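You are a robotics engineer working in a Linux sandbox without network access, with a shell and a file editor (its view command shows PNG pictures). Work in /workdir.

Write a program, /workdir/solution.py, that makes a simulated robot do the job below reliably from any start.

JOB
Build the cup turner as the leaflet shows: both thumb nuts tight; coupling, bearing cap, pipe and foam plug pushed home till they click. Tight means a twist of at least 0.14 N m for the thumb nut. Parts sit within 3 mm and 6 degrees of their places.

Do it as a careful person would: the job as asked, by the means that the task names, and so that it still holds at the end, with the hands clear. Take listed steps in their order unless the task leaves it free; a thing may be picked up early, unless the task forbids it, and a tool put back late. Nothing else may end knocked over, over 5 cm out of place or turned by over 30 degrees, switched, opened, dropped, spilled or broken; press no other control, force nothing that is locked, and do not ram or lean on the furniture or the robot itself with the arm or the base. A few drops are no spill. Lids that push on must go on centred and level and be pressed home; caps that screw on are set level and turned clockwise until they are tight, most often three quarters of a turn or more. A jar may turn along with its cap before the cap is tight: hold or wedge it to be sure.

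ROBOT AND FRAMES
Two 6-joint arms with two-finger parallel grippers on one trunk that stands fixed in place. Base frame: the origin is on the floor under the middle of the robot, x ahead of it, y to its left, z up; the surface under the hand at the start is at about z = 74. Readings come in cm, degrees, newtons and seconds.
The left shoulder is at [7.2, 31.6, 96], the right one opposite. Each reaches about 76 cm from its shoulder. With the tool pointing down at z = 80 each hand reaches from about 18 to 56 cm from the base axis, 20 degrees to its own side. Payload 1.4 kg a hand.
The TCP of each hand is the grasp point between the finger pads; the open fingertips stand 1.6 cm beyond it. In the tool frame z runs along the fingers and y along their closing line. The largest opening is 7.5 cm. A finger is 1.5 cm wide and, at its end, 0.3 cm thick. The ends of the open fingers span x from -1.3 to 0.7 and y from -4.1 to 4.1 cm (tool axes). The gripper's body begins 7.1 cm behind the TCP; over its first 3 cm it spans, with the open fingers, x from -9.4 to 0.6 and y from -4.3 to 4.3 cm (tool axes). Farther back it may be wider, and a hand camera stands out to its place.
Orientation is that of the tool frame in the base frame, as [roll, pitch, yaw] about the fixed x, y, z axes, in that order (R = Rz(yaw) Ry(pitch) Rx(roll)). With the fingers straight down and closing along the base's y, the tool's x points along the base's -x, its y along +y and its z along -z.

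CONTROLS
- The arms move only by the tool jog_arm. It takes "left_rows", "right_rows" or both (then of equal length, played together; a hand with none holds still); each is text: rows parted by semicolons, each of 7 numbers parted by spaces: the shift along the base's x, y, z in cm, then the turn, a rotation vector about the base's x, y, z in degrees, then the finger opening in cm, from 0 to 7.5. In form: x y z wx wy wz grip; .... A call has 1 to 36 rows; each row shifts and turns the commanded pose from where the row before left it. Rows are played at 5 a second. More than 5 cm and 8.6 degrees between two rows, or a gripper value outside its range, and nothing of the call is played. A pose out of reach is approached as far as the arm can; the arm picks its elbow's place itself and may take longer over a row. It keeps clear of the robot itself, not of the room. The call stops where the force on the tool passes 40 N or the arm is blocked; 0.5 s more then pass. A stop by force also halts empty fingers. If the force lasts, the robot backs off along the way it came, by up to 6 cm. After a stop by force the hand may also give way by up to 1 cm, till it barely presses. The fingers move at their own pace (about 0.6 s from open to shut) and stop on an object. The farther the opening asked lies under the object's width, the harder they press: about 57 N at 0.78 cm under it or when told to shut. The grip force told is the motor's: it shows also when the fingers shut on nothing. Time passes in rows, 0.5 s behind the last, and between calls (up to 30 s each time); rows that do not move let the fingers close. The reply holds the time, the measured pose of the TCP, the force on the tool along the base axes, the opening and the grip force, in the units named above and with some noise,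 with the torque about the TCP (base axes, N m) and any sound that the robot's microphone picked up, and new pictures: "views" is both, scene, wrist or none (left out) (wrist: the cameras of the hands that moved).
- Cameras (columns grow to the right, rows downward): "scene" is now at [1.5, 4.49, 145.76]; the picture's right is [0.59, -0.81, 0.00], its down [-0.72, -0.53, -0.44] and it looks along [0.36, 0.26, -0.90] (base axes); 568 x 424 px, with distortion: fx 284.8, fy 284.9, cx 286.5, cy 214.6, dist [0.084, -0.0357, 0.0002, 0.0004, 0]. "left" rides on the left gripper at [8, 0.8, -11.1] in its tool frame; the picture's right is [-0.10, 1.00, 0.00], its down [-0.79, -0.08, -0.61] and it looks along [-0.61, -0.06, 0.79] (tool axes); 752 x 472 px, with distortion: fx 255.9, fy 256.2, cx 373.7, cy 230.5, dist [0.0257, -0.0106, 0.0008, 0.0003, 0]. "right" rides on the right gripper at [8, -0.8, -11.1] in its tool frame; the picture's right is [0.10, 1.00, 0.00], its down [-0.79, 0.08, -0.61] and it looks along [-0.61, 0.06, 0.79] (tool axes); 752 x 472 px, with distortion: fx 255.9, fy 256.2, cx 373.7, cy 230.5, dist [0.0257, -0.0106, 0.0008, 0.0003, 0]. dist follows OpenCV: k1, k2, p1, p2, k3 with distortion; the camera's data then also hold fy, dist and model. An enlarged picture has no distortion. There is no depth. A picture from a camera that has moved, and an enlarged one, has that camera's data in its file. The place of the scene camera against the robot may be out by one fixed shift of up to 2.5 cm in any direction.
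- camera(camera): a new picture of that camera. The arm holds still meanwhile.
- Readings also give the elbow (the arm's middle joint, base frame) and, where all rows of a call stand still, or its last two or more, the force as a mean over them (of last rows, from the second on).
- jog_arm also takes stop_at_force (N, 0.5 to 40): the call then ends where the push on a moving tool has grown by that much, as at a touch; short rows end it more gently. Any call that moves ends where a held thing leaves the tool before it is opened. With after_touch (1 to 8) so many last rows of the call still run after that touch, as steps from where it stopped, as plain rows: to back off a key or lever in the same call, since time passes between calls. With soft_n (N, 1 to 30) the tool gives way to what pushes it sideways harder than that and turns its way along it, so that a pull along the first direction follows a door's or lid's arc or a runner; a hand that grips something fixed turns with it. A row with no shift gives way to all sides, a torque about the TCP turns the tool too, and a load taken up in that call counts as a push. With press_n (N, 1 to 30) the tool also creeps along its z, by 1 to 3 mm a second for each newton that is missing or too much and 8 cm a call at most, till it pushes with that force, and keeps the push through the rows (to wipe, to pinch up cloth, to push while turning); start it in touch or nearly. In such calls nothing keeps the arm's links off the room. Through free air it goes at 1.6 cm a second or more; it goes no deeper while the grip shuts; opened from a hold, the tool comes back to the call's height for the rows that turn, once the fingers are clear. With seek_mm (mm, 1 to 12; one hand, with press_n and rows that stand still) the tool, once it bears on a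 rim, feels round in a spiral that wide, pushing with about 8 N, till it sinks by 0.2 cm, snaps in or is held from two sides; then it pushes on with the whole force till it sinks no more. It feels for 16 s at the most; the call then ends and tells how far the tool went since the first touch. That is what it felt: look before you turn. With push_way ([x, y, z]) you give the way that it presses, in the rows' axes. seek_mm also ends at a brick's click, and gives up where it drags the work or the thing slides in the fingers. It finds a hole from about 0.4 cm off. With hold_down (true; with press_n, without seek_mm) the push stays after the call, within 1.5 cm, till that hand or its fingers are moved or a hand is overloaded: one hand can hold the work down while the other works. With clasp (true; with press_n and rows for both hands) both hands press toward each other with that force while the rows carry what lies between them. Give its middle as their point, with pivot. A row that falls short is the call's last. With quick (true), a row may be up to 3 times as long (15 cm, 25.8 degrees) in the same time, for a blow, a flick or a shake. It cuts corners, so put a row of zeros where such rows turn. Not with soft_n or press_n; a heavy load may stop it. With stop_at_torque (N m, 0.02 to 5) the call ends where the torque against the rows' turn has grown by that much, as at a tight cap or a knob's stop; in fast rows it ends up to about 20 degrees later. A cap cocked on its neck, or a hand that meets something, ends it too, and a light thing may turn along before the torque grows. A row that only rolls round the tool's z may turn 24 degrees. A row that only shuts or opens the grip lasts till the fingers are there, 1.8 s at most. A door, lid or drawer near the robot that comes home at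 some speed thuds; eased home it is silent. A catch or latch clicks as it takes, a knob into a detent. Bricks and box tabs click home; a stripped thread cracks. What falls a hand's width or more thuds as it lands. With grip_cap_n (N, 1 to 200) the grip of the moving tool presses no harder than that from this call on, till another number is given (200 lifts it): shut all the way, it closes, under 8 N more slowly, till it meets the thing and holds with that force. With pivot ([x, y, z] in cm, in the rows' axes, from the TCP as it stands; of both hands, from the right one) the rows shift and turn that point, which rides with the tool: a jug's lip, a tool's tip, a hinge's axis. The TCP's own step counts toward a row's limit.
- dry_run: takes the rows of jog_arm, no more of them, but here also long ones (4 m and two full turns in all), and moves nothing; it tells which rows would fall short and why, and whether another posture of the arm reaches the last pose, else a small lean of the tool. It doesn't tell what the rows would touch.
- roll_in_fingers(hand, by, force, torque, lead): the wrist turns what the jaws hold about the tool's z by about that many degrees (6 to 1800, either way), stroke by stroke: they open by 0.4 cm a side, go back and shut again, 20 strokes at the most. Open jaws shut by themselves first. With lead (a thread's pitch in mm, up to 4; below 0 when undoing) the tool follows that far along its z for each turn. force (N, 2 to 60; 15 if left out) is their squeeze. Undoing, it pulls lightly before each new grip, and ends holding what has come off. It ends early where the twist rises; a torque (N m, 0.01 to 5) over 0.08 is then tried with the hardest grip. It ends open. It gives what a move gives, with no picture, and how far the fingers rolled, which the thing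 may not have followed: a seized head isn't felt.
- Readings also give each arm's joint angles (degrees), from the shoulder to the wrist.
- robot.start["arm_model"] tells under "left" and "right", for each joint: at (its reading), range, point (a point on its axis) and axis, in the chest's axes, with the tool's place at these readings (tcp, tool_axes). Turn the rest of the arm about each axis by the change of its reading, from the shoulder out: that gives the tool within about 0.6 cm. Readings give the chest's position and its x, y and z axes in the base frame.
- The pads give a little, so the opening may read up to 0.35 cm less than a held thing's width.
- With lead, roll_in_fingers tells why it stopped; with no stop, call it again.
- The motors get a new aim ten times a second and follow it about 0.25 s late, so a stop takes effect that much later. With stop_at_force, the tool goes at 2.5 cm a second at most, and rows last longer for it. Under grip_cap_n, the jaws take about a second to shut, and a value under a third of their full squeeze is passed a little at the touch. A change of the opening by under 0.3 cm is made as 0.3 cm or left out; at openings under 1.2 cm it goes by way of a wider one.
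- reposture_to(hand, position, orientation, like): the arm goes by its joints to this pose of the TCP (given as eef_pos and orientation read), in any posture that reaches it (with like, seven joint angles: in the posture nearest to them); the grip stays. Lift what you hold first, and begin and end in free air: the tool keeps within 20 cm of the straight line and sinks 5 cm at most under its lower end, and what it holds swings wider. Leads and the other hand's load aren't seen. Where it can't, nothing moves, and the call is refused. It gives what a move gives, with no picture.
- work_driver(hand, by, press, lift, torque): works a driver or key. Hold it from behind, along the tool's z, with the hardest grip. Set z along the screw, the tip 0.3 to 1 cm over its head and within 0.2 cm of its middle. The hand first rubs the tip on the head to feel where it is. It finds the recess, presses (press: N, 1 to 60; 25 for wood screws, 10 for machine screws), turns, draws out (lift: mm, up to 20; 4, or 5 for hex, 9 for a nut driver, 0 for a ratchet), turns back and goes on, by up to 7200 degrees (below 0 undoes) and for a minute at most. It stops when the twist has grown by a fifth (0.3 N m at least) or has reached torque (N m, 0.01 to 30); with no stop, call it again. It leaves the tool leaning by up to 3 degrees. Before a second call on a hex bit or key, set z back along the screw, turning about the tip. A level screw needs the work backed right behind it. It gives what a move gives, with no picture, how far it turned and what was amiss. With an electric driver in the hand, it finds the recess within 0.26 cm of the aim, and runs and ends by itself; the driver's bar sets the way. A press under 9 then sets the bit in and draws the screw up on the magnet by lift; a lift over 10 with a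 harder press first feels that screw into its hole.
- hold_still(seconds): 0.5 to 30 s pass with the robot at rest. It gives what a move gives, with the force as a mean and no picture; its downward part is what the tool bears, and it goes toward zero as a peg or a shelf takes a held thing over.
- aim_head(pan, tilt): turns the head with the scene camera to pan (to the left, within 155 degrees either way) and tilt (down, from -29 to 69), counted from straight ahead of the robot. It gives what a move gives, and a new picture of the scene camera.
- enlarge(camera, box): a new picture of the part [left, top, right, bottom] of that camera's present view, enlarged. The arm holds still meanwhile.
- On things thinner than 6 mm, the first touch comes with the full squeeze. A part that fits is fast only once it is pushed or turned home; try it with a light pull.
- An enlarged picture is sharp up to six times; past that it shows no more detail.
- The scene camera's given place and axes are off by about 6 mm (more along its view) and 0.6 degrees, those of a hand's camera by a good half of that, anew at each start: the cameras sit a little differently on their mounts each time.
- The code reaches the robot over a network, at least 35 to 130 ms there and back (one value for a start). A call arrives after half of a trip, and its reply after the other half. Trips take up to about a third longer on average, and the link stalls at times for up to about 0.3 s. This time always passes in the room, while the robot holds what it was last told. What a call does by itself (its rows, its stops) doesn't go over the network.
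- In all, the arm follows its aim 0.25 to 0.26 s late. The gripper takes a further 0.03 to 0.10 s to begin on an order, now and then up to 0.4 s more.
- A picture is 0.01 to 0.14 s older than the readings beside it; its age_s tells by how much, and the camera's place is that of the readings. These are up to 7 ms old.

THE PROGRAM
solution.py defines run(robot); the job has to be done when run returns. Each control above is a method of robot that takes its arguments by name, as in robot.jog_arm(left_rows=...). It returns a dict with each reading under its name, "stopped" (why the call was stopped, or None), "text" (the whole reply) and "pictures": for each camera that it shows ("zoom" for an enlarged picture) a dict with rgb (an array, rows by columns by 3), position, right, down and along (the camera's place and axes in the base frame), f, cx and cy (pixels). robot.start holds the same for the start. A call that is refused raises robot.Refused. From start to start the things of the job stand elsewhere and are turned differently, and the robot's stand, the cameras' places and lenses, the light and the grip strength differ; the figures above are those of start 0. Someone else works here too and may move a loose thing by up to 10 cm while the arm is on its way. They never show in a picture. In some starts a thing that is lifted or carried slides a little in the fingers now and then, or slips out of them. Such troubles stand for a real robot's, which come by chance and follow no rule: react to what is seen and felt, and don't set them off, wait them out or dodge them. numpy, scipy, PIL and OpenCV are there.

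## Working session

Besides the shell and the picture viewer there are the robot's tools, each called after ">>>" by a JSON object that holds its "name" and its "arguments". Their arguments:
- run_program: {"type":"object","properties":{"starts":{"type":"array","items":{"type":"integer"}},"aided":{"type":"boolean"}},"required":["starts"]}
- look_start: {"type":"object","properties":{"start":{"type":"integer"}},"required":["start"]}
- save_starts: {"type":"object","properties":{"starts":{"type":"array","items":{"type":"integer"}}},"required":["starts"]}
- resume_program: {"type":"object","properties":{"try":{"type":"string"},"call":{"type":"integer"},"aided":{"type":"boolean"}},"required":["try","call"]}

Start 0 reads:
t: 0.0
left_eef_pos: [23.14, 61.01, 96.54]
left_orientation: [178.4, -0.4, -179.8]
left_ft_force: [0.3, -0.2, 0.5]
left_moment: [0.04, -0.01, 0.0]
left_gripper_width: 7.5
left_grasp_force: 0.0
left_joint angles: [-54.7, 22.5, 0.0, 81.0, 75.4, 91.3, -54.5]
left_elbow: [13.0, 39.9, 120.41]
right_eef_pos: [27.1, -2.98, 99.45]
right_orientation: [178.9, 0.1, -179.7]
right_ft_force: [0.5, -0.2, -0.2]
right_moment: [0.02, 0.0, -0.01]
right_gripper_width: 7.5
right_grasp_force: 0.1
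right_joint angles: [46.4, 21.7, 0.0, 75.3, 82.1, 89.3, 46.0]
right_elbow: [14.1, -21.52, 120.51]
chest position: [-0.0, -0.0, 95.99]
chest axes: [[1.0, 0.0, 0.0], [0.0, 1.0, 0.0], [0.0, 0.0, 1.0]]
head pan, tilt: [36.3, 63.8]
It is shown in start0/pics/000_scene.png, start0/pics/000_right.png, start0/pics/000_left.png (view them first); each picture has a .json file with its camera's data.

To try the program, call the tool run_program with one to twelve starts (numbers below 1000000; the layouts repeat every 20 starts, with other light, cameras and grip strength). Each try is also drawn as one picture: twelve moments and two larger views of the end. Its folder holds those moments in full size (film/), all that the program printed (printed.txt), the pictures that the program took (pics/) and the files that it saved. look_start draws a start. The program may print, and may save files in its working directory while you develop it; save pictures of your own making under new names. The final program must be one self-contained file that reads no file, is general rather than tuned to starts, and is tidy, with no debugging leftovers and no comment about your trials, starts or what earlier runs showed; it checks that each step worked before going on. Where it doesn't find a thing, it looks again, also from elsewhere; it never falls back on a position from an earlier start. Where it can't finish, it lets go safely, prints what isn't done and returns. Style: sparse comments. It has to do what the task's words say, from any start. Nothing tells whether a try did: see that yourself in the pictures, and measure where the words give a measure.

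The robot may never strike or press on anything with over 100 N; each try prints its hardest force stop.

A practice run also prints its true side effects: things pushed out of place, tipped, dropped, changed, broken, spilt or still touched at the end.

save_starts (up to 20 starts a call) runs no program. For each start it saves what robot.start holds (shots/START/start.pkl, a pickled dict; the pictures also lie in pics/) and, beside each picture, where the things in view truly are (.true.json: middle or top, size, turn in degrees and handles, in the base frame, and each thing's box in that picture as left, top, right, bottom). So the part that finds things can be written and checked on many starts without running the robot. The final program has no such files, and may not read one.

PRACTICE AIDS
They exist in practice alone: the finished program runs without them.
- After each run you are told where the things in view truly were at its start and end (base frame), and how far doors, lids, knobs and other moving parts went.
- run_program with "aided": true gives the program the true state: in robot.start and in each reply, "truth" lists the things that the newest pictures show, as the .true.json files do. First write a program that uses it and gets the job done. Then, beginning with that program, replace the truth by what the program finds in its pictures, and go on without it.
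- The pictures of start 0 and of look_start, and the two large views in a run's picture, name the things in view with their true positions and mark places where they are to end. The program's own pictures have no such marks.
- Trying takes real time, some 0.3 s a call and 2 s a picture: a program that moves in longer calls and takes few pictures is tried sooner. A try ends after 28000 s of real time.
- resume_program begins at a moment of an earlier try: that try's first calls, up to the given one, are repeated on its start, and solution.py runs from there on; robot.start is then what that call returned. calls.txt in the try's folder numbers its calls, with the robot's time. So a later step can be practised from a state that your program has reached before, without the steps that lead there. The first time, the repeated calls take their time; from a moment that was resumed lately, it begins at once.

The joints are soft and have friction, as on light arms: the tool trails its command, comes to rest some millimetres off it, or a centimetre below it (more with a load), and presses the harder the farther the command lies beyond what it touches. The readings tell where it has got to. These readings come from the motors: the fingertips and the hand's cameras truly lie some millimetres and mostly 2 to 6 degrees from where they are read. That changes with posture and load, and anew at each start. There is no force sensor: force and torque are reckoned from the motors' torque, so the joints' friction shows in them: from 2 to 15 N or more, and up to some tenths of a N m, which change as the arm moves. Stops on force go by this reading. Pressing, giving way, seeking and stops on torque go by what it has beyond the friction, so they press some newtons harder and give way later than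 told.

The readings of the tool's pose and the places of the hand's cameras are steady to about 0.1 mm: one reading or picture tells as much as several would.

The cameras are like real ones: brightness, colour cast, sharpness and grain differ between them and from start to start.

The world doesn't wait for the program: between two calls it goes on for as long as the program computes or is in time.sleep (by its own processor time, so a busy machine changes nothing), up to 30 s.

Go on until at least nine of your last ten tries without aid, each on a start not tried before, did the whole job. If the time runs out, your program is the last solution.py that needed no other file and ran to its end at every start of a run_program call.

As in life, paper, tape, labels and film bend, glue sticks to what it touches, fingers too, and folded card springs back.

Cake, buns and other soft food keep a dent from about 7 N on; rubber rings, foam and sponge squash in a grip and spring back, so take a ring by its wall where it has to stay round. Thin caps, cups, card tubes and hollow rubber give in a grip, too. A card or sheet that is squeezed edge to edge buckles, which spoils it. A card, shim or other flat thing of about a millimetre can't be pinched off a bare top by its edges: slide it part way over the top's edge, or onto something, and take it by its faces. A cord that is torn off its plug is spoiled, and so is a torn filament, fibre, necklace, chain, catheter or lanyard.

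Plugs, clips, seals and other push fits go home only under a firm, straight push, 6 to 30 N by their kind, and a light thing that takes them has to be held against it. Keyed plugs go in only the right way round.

```bash
cd /workdir; ls -laR . | head -50; for f in start0/pics/*.json; do echo $f; cat $f; echo; done; nproc; python3 -V; pip list 2>/dev/null
```

```text
.:
total 16
drwxr-xr-x  4 agent agent 4096 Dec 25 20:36 .
drwxr-xr-x 22 root  root  4096 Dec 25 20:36 ..
drwxr-xr-x  2 agent agent 4096 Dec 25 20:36 pics
drwxr-xr-x  3 agent agent 4096 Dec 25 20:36 start0

./pics:
total 8
drwxr-xr-x 2 agent agent 4096 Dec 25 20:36 .
drwxr-xr-x 4 agent agent 4096 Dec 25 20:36 ..

./start0:
total 12
drwxr-xr-x 3 agent agent 4096 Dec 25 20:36 .
drwxr-xr-x 4 agent agent 4096 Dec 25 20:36 ..
drwxr-xr-x 2 agent agent 4096 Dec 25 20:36 pics

./start0/pics:
total 1372
drwxr-xr-x 2 agent agent   4096 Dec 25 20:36 .
drwxr-xr-x 3 agent agent   4096 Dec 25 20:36 ..
-rw-r--r-- 1 agent agent    275 Jan  1  1970 000_left.json
-rw-r--r-- 1 agent agent 477866 Jan  1  1970 000_left.png
-rw-r--r-- 1 agent agent    272 Jan  1  1970 000_right.json
-rw-r--r-- 1 agent agent 532914 Jan  1  1970 000_right.png
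-rw-r--r-- 1 agent agent    269 Jan  1  1970 000_scene.json
-rw-r--r-- 1 agent agent 365788 Jan  1  1970 000_scene.png
start0/pics/000_left.json
{"position": [15.21, 61.45, 107.69], "right": [0.0949, 0.9951, 0.0286], "down": [0.7911, -0.0928, 0.6045], "along": [0.6042, -0.0348, -0.7961], "f": 255.9, "cx": 373.7, "cy": 230.5, "fy": 256.2, "dist": [0.0257, -0.0106, 0.0008, 0.0003, 0], "model": "radial", "age_s": 0.095}
start0/pics/000_right.json
{"position": [18.9, -4.1, 110.46], "right": [-0.1028, 0.9946, 0.0195], "down": [0.7855, 0.0692, 0.6149], "along": [0.6102, 0.0785, -0.7884], "f": 255.9, "cx": 373.7, "cy": 230.5, "fy": 256.2, "dist": [0.0257, -0.0106, 0.0008, 0.0003, 0], "model": "radial", "age_s": 0.115}
start0/pics/000_scene.json
{"position": [1.5, 4.49, 145.76], "right": [0.5922, -0.8058, 0.0], "down": [-0.723, -0.5314, -0.4415], "along": [0.3557, 0.2614, -0.8973], "f": 284.8, "cx": 286.5, "cy": 214.6, "fy": 284.9, "dist": [0.084, -0.0357, 0.0002, 0.0004, 0], "model": "radial", "age_s": 0.123}
2
Python 3.13.15
```

View /workdir/start0/pics/000_scene.png

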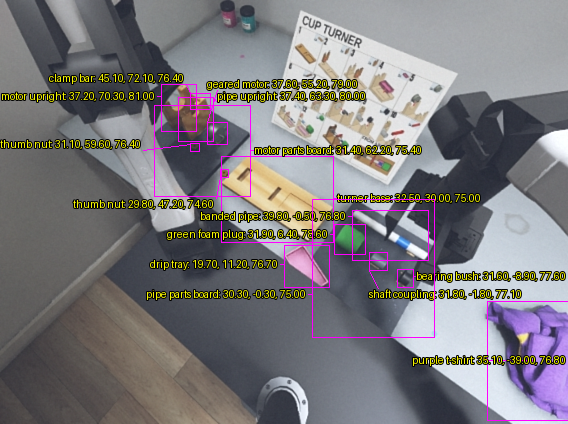

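View /workdir/start0/pics/000_right.png

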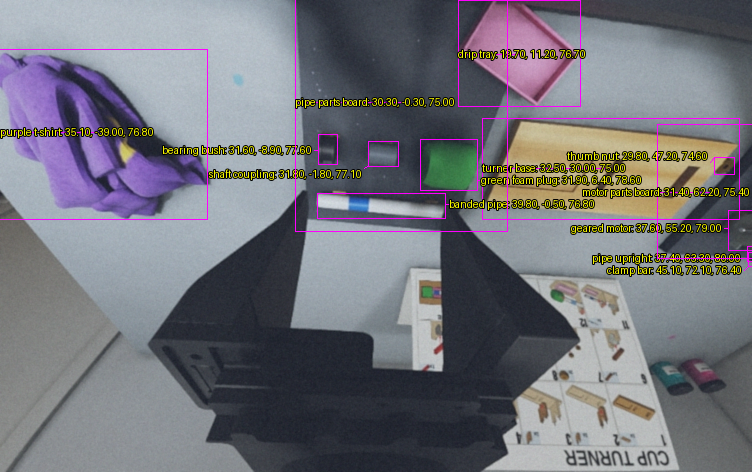

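View /workdir/start0/pics/000_left.png

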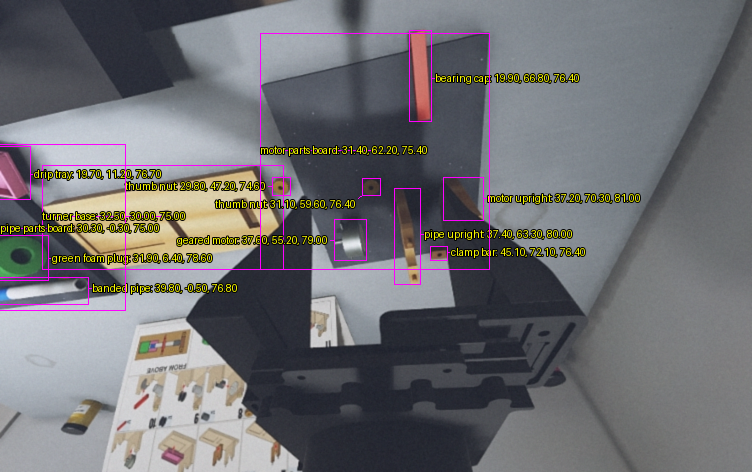

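>>> {"name": "save_starts", "arguments": {"starts": [0,1,2,3,4,5,6,7,8,9,10,11,12,13,14,15,16,17,18,19]}}

```text
shots/0: start.pkl, pics/000_scene.true.json, pics/000_right.true.json, pics/000_left.true.json
shots/1: start.pkl, pics/000_scene.true.json, pics/000_right.true.json, pics/000_left.true.json
shots/2: start.pkl, pics/000_scene.true.json, pics/000_right.true.json, pics/000_left.true.json
shots/3: start.pkl, pics/000_scene.true.json, pics/000_right.true.json, pics/000_left.true.json
shots/4: start.pkl, pics/000_scene.true.json, pics/000_right.true.json, pics/000_left.true.json
shots/5: start.pkl, pics/000_scene.true.json, pics/000_right.true.json, pics/000_left.true.json
shots/6: start.pkl, pics/000_scene.true.json, pics/000_right.true.json, pics/000_left.true.json
shots/7: start.pkl, pics/000_scene.true.json, pics/000_right.true.json, pics/000_left.true.json
shots/8: start.pkl, pics/000_scene.true.json, pics/000_right.true.json, pics/000_left.true.json
shots/9: start.pkl, pics/000_scene.true.json, pics/000_right.true.json, pics/000_left.true.json
shots/10: start.pkl, pics/000_scene.true.json, pics/000_right.true.json, pics/000_left.true.json
shots/11: start.pkl, pics/000_scene.true.json, pics/000_right.true.json, pics/000_left.true.json
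shots/12: start.pkl, pics/000_scene.true.json, pics/000_right.true.json, pics/000_left.true.json
shots/13: start.pkl, pics/000_scene.true.json, pics/000_right.true.json, pics/000_left.true.json
shots/14: start.pkl, pics/000_scene.true.json, pics/000_right.true.json, pics/000_left.true.json
shots/15: start.pkl, pics/000_scene.true.json, pics/000_right.true.json, pics/000_left.true.json
shots/16: start.pkl, pics/000_scene.true.json, pics/000_right.true.json, pics/000_left.true.json
shots/17: start.pkl, pics/000_scene.true.json, pics/000_right.true.json, pics/000_left.true.json
shots/18: start.pkl, pics/000_scene.true.json, pics/000_right.true.json, pics/000_left.true.json
shots/19: start.pkl, pics/000_scene.true.json, pics/000_right.true.json, pics/000_left.true.json
```

```bash
cd /workdir; ls -R shots | head -40; cat shots/0/pics/*scene*.true.json 2>/dev/null || find shots/0 -name '*.true.json' | xargs cat
```

```text
shots:
0
1
10
11
12
13
14
15
16
17
18
19
2
3
4
5
6
7
8
9

shots/0:
pics
start.pkl

shots/0/pics:
000_left.json
000_left.png
000_left.true.json
000_right.json
000_right.png
000_right.true.json
000_scene.json
000_scene.png
000_scene.true.json

shots/1:
pics
start.pkl
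{"time_s": 0.0, "things": [{"name": "turner base", "centre": [32.5, 30.0, 75.0], "size": [30.0, 12.0, 2.1], "yaw": -90.0, "tilt": 0, "foot_top_z": [74.0, 76.1], "box": [221, 156, 333, 242]}, {"name": "motor upright", "centre": [37.2, 70.3, 81.0], "size": [1.8, 10.0, 13.5], "yaw": -89.0, "tilt": 0, "foot_top_z": [74.3, 87.8], "box": [161, 84, 196, 131]}, {"name": "pipe upright", "centre": [37.4, 63.3, 80.0], "size": [1.2, 10.0, 11.5], "yaw": -89.0, "tilt": 0, "foot_top_z": [74.3, 85.8], "box": [178, 97, 213, 141]}, {"name": "drip tray", "centre": [19.7, 11.2, 76.7], "size": [11.0, 5.6, 1.8], "yaw": 67.0, "tilt": 0, "foot_top_z": [75.8, 77.6], "box": [284, 245, 329, 287]}, {"name": "geared motor", "centre": [37.6, 55.2, 79.0], "size": [5.4, 6.6, 4.0], "yaw": 97.0, "tilt": 90, "foot_top_z": [76.3, 81.7], "box": [207, 122, 227, 144]}, {"name": "clamp bar", "centre": [45.1, 72.1, 76.4], "size": [1.8, 10.0, 1.2], "yaw": -4.0, "tilt": 0, "foot_top_z": [75.8, 77.0], "box": [190, 93, 210, 109]}, {"name": "bearing bush", "centre": [31.6, -8.9, 77.6], "size": [3.5, 3.5, 1.8], "yaw": -95.0, "tilt": 90, "foot_top_z": [75.8, 79.3], "box": [397, 269, 413, 287]}, {"name": "thumb nut", "centre": [31.1, 59.6, 76.4], "size": [2.1, 2.1, 1.3], "yaw": 131.0, "tilt": 0, "foot_top_z": [75.8, 77.1], "box": [190, 143, 199, 151]}, {"name": "thumb nut", "centre": [29.8, 47.2, 74.6], "size": [2.1, 2.1, 1.3], "yaw": 6.0, "tilt": 0, "foot_top_z": [74.0, 75.3], "box": [220, 169, 228, 177]}, {"name": "shaft coupling", "centre": [31.8, -1.8, 77.1], "size": [2.6, 2.6, 3.6], "yaw": 89.0, "tilt": 90, "foot_top_z": [75.8, 78.4], "box": [369, 252, 387, 270]}, {"name": "bearing cap", "centre": [19.9, 66.8, 76.4], "size": [1.2, 8.0, 1.4], "yaw": 180.0, "tilt": 90, "foot_top_z": [75.8, 77.0]}, {"name": "banded pipe",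 "centre": [39.8, -0.5, 76.8], "size": [2.1, 2.1, 20.0], "yaw": -95.0, "tilt": 90, "foot_top_z": [75.8, 77.9], "box": [352, 210, 428, 260]}, {"name": "green foam plug", "centre": [31.9, 6.4, 78.6], "size": [5.7, 5.7, 5.6], "yaw": -91.0, "tilt": 90, "foot_top_z": [75.8, 81.5], "box": [334, 224, 365, 254]}, {"name": "motor parts board", "centre": [31.4, 62.2, 75.4], "size": [24.0, 28.0, 2.9], "yaw": -89.0, "tilt": 0, "foot_top_z": [74.0, 76.9], "box": [154, 105, 250, 196]}, {"name": "pipe parts board", "centre": [30.3, -0.3, 75.0], "size": [24.0, 28.0, 2.1], "yaw": -91.0, "tilt": 0, "foot_top_z": [74.0, 76.1], "box": [312, 199, 434, 337]}, {"name": "purple t-shirt", "centre": [35.1, -39.0, 76.8], "corners": [[25.1, -38.5, 77.8], [27.3, -48.1, 75.3], [46.2, -40.6, 75.1], [39.9, -27.3, 74.7]], "top_z": 81.3, "own_corners": [[33.3, -45.3, 74.2], [42.0, -42.4, 74.2], [44.7, -39.4, 74.1], [26.9, -43.4, 74.1]], "lies_open": 0.2, "neck": [37.2, -29.0, 74.2], "box": [487, 301, 582, 420]}]}
```

```bash
cd /workdir; cat > /tmp/a.py <<'E'
import pickle, json, numpy as np
s=pickle.load(open('shots/0/start.pkl','rb'))
for k,v in s.items():
    if k=='pictures':
        for c,p in v.items(): print(c,{a:(b if a!='rgb' else b.shape) for a,b in p.items()})
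    else: print(k,v)
for i in range(20):
    print('---',i)
    seen={}
    for c in ['scene','left','right']:
        for t in json.load(open(f'shots/{i}/pics/000_{c}.true.json'))['things']:
            seen[(t['name'],tuple(t.get('centre',[])))]=t
    s=pickle.load(open(f'shots/{i}/start.pkl','rb'))
    print(s['left_eef_pos'],s['right_eef_pos'],s['head pan, tilt'],s['chest position'], s['pictures']['scene']['position'])
    for k in sorted(seen):
        t=seen[k]
        print('  ',t['name'],t.get('centre'),t.get('size'),t.get('yaw'),t.get('tilt'),t.get('foot_top_z'),[x for x in t if x not in('name','centre','size','yaw','tilt','foot_top_z','box')])
E
python3 /tmp/a.py > /tmp/a.txt; head -150 /tmp/a.txt
```

```text
stopped None
text t: 0.0
left_eef_pos: [23.14, 61.01, 96.54]
left_orientation: [178.4, -0.4, -179.8]
left_ft_force: [0.3, -0.2, 0.5]
left_moment: [0.04, -0.01, 0.0]
left_gripper_width: 7.5
left_grasp_force: 0.0
left_joint angles: [-54.7, 22.5, 0.0, 81.0, 75.4, 91.3, -54.5]
left_elbow: [13.0, 39.9, 120.41]
right_eef_pos: [27.1, -2.98, 99.45]
right_orientation: [178.9, 0.1, -179.7]
right_ft_force: [0.5, -0.2, -0.2]
right_moment: [0.02, 0.0, -0.01]
right_gripper_width: 7.5
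right_grasp_force: 0.1
right_joint angles: [46.4, 21.7, 0.0, 75.3, 82.1, 89.3, 46.0]
right_elbow: [14.1, -21.52, 120.51]
chest position: [-0.0, -0.0, 95.99]
chest axes: [[1.0, 0.0, 0.0], [0.0, 1.0, 0.0], [0.0, 0.0, 1.0]]
head pan, tilt: [36.3, 63.8]
t 0.0
left_eef_pos [23.14, 61.01, 96.54]
left_orientation [178.4, -0.4, -179.8]
left_ft_force [0.3, -0.2, 0.5]
left_moment [0.04, -0.01, 0.0]
left_gripper_width 7.5
left_grasp_force 0.0
left_joint angles [-54.7, 22.5, 0.0, 81.0, 75.4, 91.3, -54.5]
left_elbow [13.0, 39.9, 120.41]
right_eef_pos [27.1, -2.98, 99.45]
right_orientation [178.9, 0.1, -179.7]
right_ft_force [0.5, -0.2, -0.2]
right_moment [0.02, 0.0, -0.01]
right_gripper_width 7.5
right_grasp_force 0.1
right_joint angles [46.4, 21.7, 0.0, 75.3, 82.1, 89.3, 46.0]
right_elbow [14.1, -21.52, 120.51]
chest position [-0.0, -0.0, 95.99]
chest axes [[1.0, 0.0, 0.0], [0.0, 1.0, 0.0], [0.0, 0.0, 1.0]]
head pan, tilt [36.3, 63.8]
scene {'position': array([  1.5 ,   4.49, 145.76]), 'right': array([ 0.5922, -0.8058,  0.    ]), 'down': array([-0.723 , -0.5314, -0.4415]), 'along': array([ 0.3557,  0.2614, -0.8973]), 'f': 284.8, 'cx': 286.5, 'cy': 214.6, 'fy': 284.9, 'dist': array([ 0.084 , -0.0357,  0.0002,  0.0004,  0.    ]), 'model': 'radial', 'age_s': 0.123, 'rgb': (424, 568, 3)}
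right {'position': array([ 18.9 ,  -4.1 , 110.46]), 'right': array([-0.1028,  0.9946,  0.0195]), 'down': array([0.7855, 0.0692, 0.6149]), 'along': array([ 0.6102,  0.0785, -0.7884]), 'f': 255.9, 'cx': 373.7, 'cy': 230.5, 'fy': 256.2, 'dist': array([ 0.0257, -0.0106,  0.0008,  0.0003,  0.    ]), 'model': 'radial', 'age_s': 0.115, 'rgb': (472, 752, 3)}
left {'position': array([ 15.21,  61.45, 107.69]), 'right': array([0.0949, 0.9951, 0.0286]), 'down': array([ 0.7911, -0.0928,  0.6045]), 'along': array([ 0.6042, -0.0348, -0.7961]), 'f': 255.9, 'cx': 373.7, 'cy': 230.5, 'fy': 256.2, 'dist': array([ 0.0257, -0.0106,  0.0008,  0.0003,  0.    ]), 'model': 'radial', 'age_s': 0.095, 'rgb': (472, 752, 3)}
arm_model {'left': {'at': [-54.7, 22.45, 0.0, 81.0, 75.43, 91.26, -54.49], 'range': [[-148.0, 173.0], [-88.0, 118.0], [0.0, 0.0], [2.0, 175.0], [-88.0, 88.0], [2.0, 178.0], [-118.0, 118.0]], 'point': [[6.0, 30.0, -4.09], [7.16, 31.63, 0.0], [7.16, 31.63, 0.0], [12.98, 39.86, 24.4], [27.56, 60.45, 24.54], [29.92, 63.79, 17.22], [27.62, 60.67, 13.61]], 'axis': [[0.0, 0.0, -1.0], [-0.8162, 0.5778, 0.0], [0.0, 0.0, 0.0], [-0.8162, 0.5778, 0.0], [-0.8162, 0.5778, 0.0], [0.5777, 0.816, 0.0195], [0.0066, -0.0286, 0.9996]], 'slides': [False, False, False, False, False, False, False], 'tcp': [23.13, 61.02, 0.54], 'tool_axes': [[-1.0, -0.004, 0.0065], [-0.0038, 0.9996, 0.0286], [-0.0066, 0.0286, -0.9996]]}, 'right': {'at': [46.35, 21.68, 0.0, 75.34, 82.13, 89.28, 46.02], 'range': [[-148.0, 173.0], [-88.0, 118.0], [0.0, 0.0], [2.0, 175.0], [-88.0, 88.0], [2.0, 178.0], [-118.0, 118.0]], 'point': [[6.0, -30.0, -4.09], [7.38, -28.55, 0.0], [7.38, -28.55, 0.0], [14.11, -21.5, 24.53], [31.4, -3.37, 27.5], [34.2, -0.43, 20.16], [31.48, -3.22, 16.57]], 'axis': [[0.0, 0.0, 1.0], [-0.7236, 0.6902, 0.0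], [0.0, 0.0, 0.0], [-0.7236, 0.6902, 0.0], [-0.7236, 0.6902, 0.0], [-0.6901, -0.7235, -0.0149], [0.0012, 0.0194, -0.9998]], 'slides': [False, False, False, False, False, False, False], 'tcp': [27.1, -2.99, 3.46], 'tool_axes': [[-1.0, -0.0059, -0.0013], [-0.006, 0.9998, 0.0194], [0.0012, 0.0194, -0.9998]]}}
--- 0
[23.14, 61.01, 96.54] [27.1, -2.98, 99.45] [36.3, 63.8] [-0.0, -0.0, 95.99] [  1.5    4.49 145.76]
   banded pipe [39.8, -0.5, 76.8] [2.1, 2.1, 20.0] -95.0 90 [75.8, 77.9] []
   bearing bush [31.6, -8.9, 77.6] [3.5, 3.5, 1.8] -95.0 90 [75.8, 79.3] []
   bearing cap [19.9, 66.8, 76.4] [1.2, 8.0, 1.4] 180.0 90 [75.8, 77.0] []
   clamp bar [45.1, 72.1, 76.4] [1.8, 10.0, 1.2] -4.0 0 [75.8, 77.0] []
   drip tray [19.7, 11.2, 76.7] [11.0, 5.6, 1.8] 67.0 0 [75.8, 77.6] []
   geared motor [37.6, 55.2, 79.0] [5.4, 6.6, 4.0] 97.0 90 [76.3, 81.7] []
   green foam plug [31.9, 6.4, 78.6] [5.7, 5.7, 5.6] -91.0 90 [75.8, 81.5] []
   motor parts board [31.4, 62.2, 75.4] [24.0, 28.0, 2.9] -89.0 0 [74.0, 76.9] []
   motor upright [37.2, 70.3, 81.0] [1.8, 10.0, 13.5] -89.0 0 [74.3, 87.8] []
   pipe parts board [30.3, -0.3, 75.0] [24.0, 28.0, 2.1] -91.0 0 [74.0, 76.1] []
   pipe upright [37.4, 63.3, 80.0] [1.2, 10.0, 11.5] -89.0 0 [74.3, 85.8] []
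   purple t-shirt [35.1, -39.0, 76.8] None None None None ['corners', 'top_z', 'own_corners', 'lies_open', 'neck']
   shaft coupling [31.8, -1.8, 77.1] [2.6, 2.6, 3.6] 89.0 90 [75.8, 78.4] []
   thumb nut [29.8, 47.2, 74.6] [2.1, 2.1, 1.3] 6.0 0 [74.0, 75.3] []
   thumb nut [31.1, 59.6, 76.4] [2.1, 2.1, 1.3] 131.0 0 [75.8, 77.1] []
   turner base [32.5, 30.0, 75.0] [30.0, 12.0, 2.1] -90.0 0 [74.0, 76.1] []
--- 1
[30.3, 38.4, 96.19] [30.35, -25.06, 99.85] [18.3, 65.5] [-0.03, -0.0, 96.0] [  2.33   2.29 145.55]
   banded pipe [42.2, -21.2, 76.8] [2.1, 2.1, 20.0] -128.0 90 [75.8, 77.9] []
   bearing bush [35.0, -30.5, 77.6] [3.5, 3.5, 1.8] -128.0 90 [75.8, 79.3] []
   bearing cap [20.8, 45.5, 76.4] [1.2, 8.0, 1.4] 82.0 90 [75.8, 77.0] []
   clamp bar [24.3, 54.6, 76.4] [1.8, 10.0, 1.2] -114.0 0 [75.8, 77.0] []
   drip tray [24.1, -20.1, 76.7] [11.0, 5.6, 1.8] 77.0 0 [75.8, 77.6] []
   geared motor [34.8, 35.0, 79.0] [5.4, 6.6, 4.0] 88.0 90 [76.3, 81.7] []
   green foam plug [33.6, -15.3, 78.6] [5.7, 5.7, 5.6] -85.0 90 [75.8, 81.5] []
   motor parts board [29.4, 42.6, 75.4] [24.0, 28.0, 2.9] -95.0 0 [74.0, 76.9] []
   motor upright [36.1, 50.1, 81.0] [1.8, 10.0, 13.5] -95.0 0 [74.3, 87.8] []
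   pipe parts board [32.7, -22.1, 75.0] [24.0, 28.0, 2.1] -85.0 0 [74.0, 76.1] []
   pipe upright [35.5, 43.1, 80.0] [1.2, 10.0, 11.5] -95.0 0 [74.3, 85.8] []
   purple t-shirt [35.1, -59.0, 76.8] None None None None ['corners', 'top_z', 'own_corners', 'lies_open', 'neck']
   shaft coupling [34.3, -23.5, 77.1] [2.6, 2.6, 3.6] 96.0 90 [75.8, 78.4] []
   thumb nut [19.4, 37.3, 76.4] [2.1, 2.1, 1.3] -43.0 0 [75.8, 77.1] []
   thumb nut [34.9, 27.5, 74.6] [2.1, 2.1, 1.3] 82.0 0 [74.0, 75.3] []
   turner base [35.1, 9.2, 75.0] [30.0, 12.0, 2.1] 97.0 0 [74.0, 76.1] []
--- 2
[29.3, 41.17, 96.01] [33.11, -21.53, 96.29] [17.2, 60.2] [0.0, 0.01, 96.0] [  3.21   2.41 146.25]
   banded pipe [53.7, -19.1, 76.8] [2.1, 2.1, 20.0] 134.0 90 [75.8, 77.9] []
   bearing bush [46.3, -28.2, 77.6] [3.5, 3.5, 1.8] 134.0 90 [75.8, 79.3] []
   bearing cap [40.8, 38.0, 76.4] [1.2, 8.0, 1.4] -12.0 90 [75.8, 77.0] []
   clamp bar [36.4, 50.3, 76.4] [1.8, 10.0, 1.2] 9.0 0 [75.8, 77.0] []
   drip tray [35.8, -23.2, 76.7] [11.0, 5.6, 1.8] 95.0 0 [75.8, 77.6] []
   geared motor [50.3, 34.3, 79.0] [5.4, 6.6, 4.0] 83.0 90 [76.4, 81.7] []
   green foam plug [45.2, -13.0, 78.6] [5.7, 5.7, 5.6] -86.0 90 [75.8, 81.5] []
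   motor parts board [45.9, 42.5, 75.4] [24.0, 28.0, 2.9] -102.0 0 [74.0, 76.9] []
   motor upright [53.5, 49.1, 81.0] [1.8, 10.0, 13.5] -102.0 0 [74.3, 87.8] []
   pipe parts board [44.2, -19.8, 75.0] [24.0, 28.0, 2.1] -86.0 0 [74.0, 76.1] []
   pipe upright [52.0, 42.2, 80.0] [1.2, 10.0, 11.5] -102.0 0 [74.3, 85.8] []
   shaft coupling [45.8, -21.2, 77.1] [2.6, 2.6, 3.6] 94.0 90 [75.8, 78.4] []
   thumb nut [37.3, 31.2, 75.0] [2.1, 2.1, 1.3] -158.0 59 [73.4, 76.6] []
   thumb nut [45.2, 40.5, 76.4] [2.1, 2.1, 1.3] -12.0 0 [75.8, 77.1] []
   turner base [50.9, 10.7, 75.0] [30.0, 12.0, 2.1] -85.0 0 [74.0, 76.1] []
--- 3
[27.15, 44.56, 96.11] [35.25, -17.65, 96.45] [30.0, 65.1] [0.01, -0.0, 96.0] [  1.78   3.68 145.6 ]
   banded pipe [42.5, -11.3, 76.8] [2.1, 2.1, 20.0] 141.0 90 [75.8, 77.9] []
   bearing bush [34.8, -20.1, 77.6] [3.5, 3.5, 1.8] 141.0 90 [75.8, 79.3] []
   bearing cap [17.3, 51.3, 76.4] [1.2, 8.0, 1.4] -174.0 90 [75.8, 77.0] []
   clamp bar [18.5, 62.2, 76.4] [1.8, 10.0, 1.2] -124.0 0 [75.8, 77.0] []
   drip tray [25.4, -14.6, 76.7] [11.0, 5.6, 1.8] 35.0 0 [75.8, 77.6] []
   geared motor [33.9, 45.3, 79.0] [5.4, 6.6, 4.0] 92.0 90 [76.3, 81.7] []
   green foam plug [34.2, -4.9, 78.6] [5.7, 5.7, 5.6] -88.0 90 [75.8, 81.5] []
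   motor parts board [28.1, 52.6, 75.4] [24.0, 28.0, 2.9] -92.0 0 [74.0, 76.9] []
   motor upright [34.4, 60.4, 81.0] [1.8, 10.0, 13.5] -92.0 0 [74.3, 87.8] []
   pipe parts board [33.0, -11.7, 75.0] [24.0, 28.0, 2.1] -88.0 0 [74.0, 76.1] []
   pipe upright [34.1, 53.4, 80.0] [1.2, 10.0, 11.5] -92.0 0 [74.3, 85.8] []
   purple t-shirt [35.1, -49.0, 76.8] None None None None ['corners', 'top_z', 'own_corners', 'lies_open', 'neck']
   shaft coupling [34.5, -13.1, 77.1] [2.6, 2.6, 3.6] 92.0 90 [75.8, 78.4] []
   thumb nut [25.7, 50.4, 76.4] [2.1, 2.1, 1.3] -107.0 0 [75.8, 77.1] []
   thumb nut [30.0, 37.3, 74.6] [2.1, 2.1, 1.3] 172.0 0 [74.0, 75.3] []
   turner base [26.4, 19.2, 75.0] [30.0, 12.0, 2.1] -88.0 0 [74.0, 76.1] []
--- 4
[22.33, 50.53, 98.85] [27.17, -4.3, 98.74] [35.6, 63.8] [-0.01, -0.02, 96.01] [  1.57   4.41 145.77]
   banded pipe [39.4, -0.4, 76.8] [2.1, 2.1, 20.0] -175.0 90 [75.8, 77.9] []
   bearing bush [32.5, -9.9, 77.6] [3.5, 3.5, 1.8] -175.0 90 [75.8, 79.3] []
   bearing cap [29.0, 53.8, 76.4] [1.2, 8.0, 1.4] -19.0 90 [75.8, 77.0] []
   clamp bar [24.6, 65.0, 76.4] [1.8, 10.0, 1.2] 119.0 0 [75.8, 77.0] []
   drip tray [21.5, -2.7, 76.7] [11.0, 5.6, 1.8] -83.0 0 [75.8, 77.6] []
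   geared motor [36.7, 54.8, 79.0] [5.4, 6.6, 4.0] 96.0 90 [76.3, 81.7] []
   green foam plug [30.6, 5.2, 78.6] [5.7, 5.7, 5.6] -83.0 90 [75.8, 81.5] []
   motor parts board [30.7, 61.9, 75.4] [24.0, 28.0, 2.9] -90.0 0 [74.0, 76.9] []
   motor upright [36.6, 69.9, 81.0] [1.8, 10.0, 13.5] -90.0 0 [74.3, 87.8] []
   pipe parts board [30.0, -1.6, 75.0] [24.0, 28.0, 2.1] -83.0 0 [74.0, 76.1] []
   pipe upright [36.6, 62.9, 80.0] [1.2, 10.0, 11.5] -90.0 0 [74.3, 85.8] []
   purple t-shirt [35.1, -39.0, 76.8] None None None None ['corners', 'top_z', 'own_corners', 'lies_open', 'neck']
   shaft coupling [31.6, -2.9, 77.1] [2.6, 2.6, 3.6] 98.0 90 [75.8, 78.4] []
   thumb nut [23.4, 45.8, 74.6] [2.1, 2.1, 1.3] -157.0 0 [74.0, 75.3] []
   thumb nut [36.3, 59.6, 76.4] [2.1, 2.1, 1.3] 82.0 0 [75.8, 77.1] []
   turner base [33.9, 25.3, 75.0] [30.0, 12.0, 2.1] -173.0 0 [74.0, 76.1] []
--- 5
[25.51, 47.34, 98.18] [31.12, -12.31, 96.4] [24.2, 65.3] [-0.01, 0.01, 96.03] [  2.08   3.   145.57]
   banded pipe [40.0, -9.9, 76.8] [2.1, 2.1, 20.0] -102.0 90 [75.8, 77.9] []
   bearing bush [31.7, -18.2, 77.6] [3.5, 3.5, 1.8] -102.0 90 [75.8, 79.3] []
   bearing cap [28.9, 48.2, 76.4] [1.2, 8.0, 1.4] 13.0 90 [75.8, 77.0] []
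   clamp bar [26.1, 59.9, 76.4] [1.8, 10.0, 1.2] -87.0 0 [75.8, 77.0] []
   drip tray [21.3, 0.6, 76.7] [11.0, 5.6, 1.8] 70.0 0 [75.8, 77.6] []
   geared motor [39.9, 45.0, 79.0] [5.4, 6.6, 4.0] 96.0 90 [76.3, 81.7] []
   green foam plug [32.2, -3.0, 78.6] [5.7, 5.7, 5.6] -92.0 90 [75.8, 81.5] []
   motor parts board [33.5, 51.8, 75.4] [24.0, 28.0, 2.9] -87.0 0 [74.0, 76.9] []
   motor upright [39.1, 60.1, 81.0] [1.8, 10.0, 13.5] -87.0 0 [74.3, 87.8] []
   pipe parts board [30.5, -9.6, 75.0] [24.0, 28.0, 2.1] -92.0 0 [74.0, 76.1] []
   pipe upright [39.5, 53.1, 80.0] [1.2, 10.0, 11.5] -87.0 0 [74.3, 85.8] []
   purple t-shirt [35.1, -49.0, 76.8] None None None None ['corners', 'top_z', 'own_corners', 'lies_open', 'neck']
   shaft coupling [31.9, -11.2, 77.1] [2.6, 2.6, 3.6] 88.0 90 [75.8, 78.4] []
   thumb nut [21.1, 50.0, 76.4] [2.1, 2.1, 1.3] 18.0 0 [75.8, 77.1] []
```

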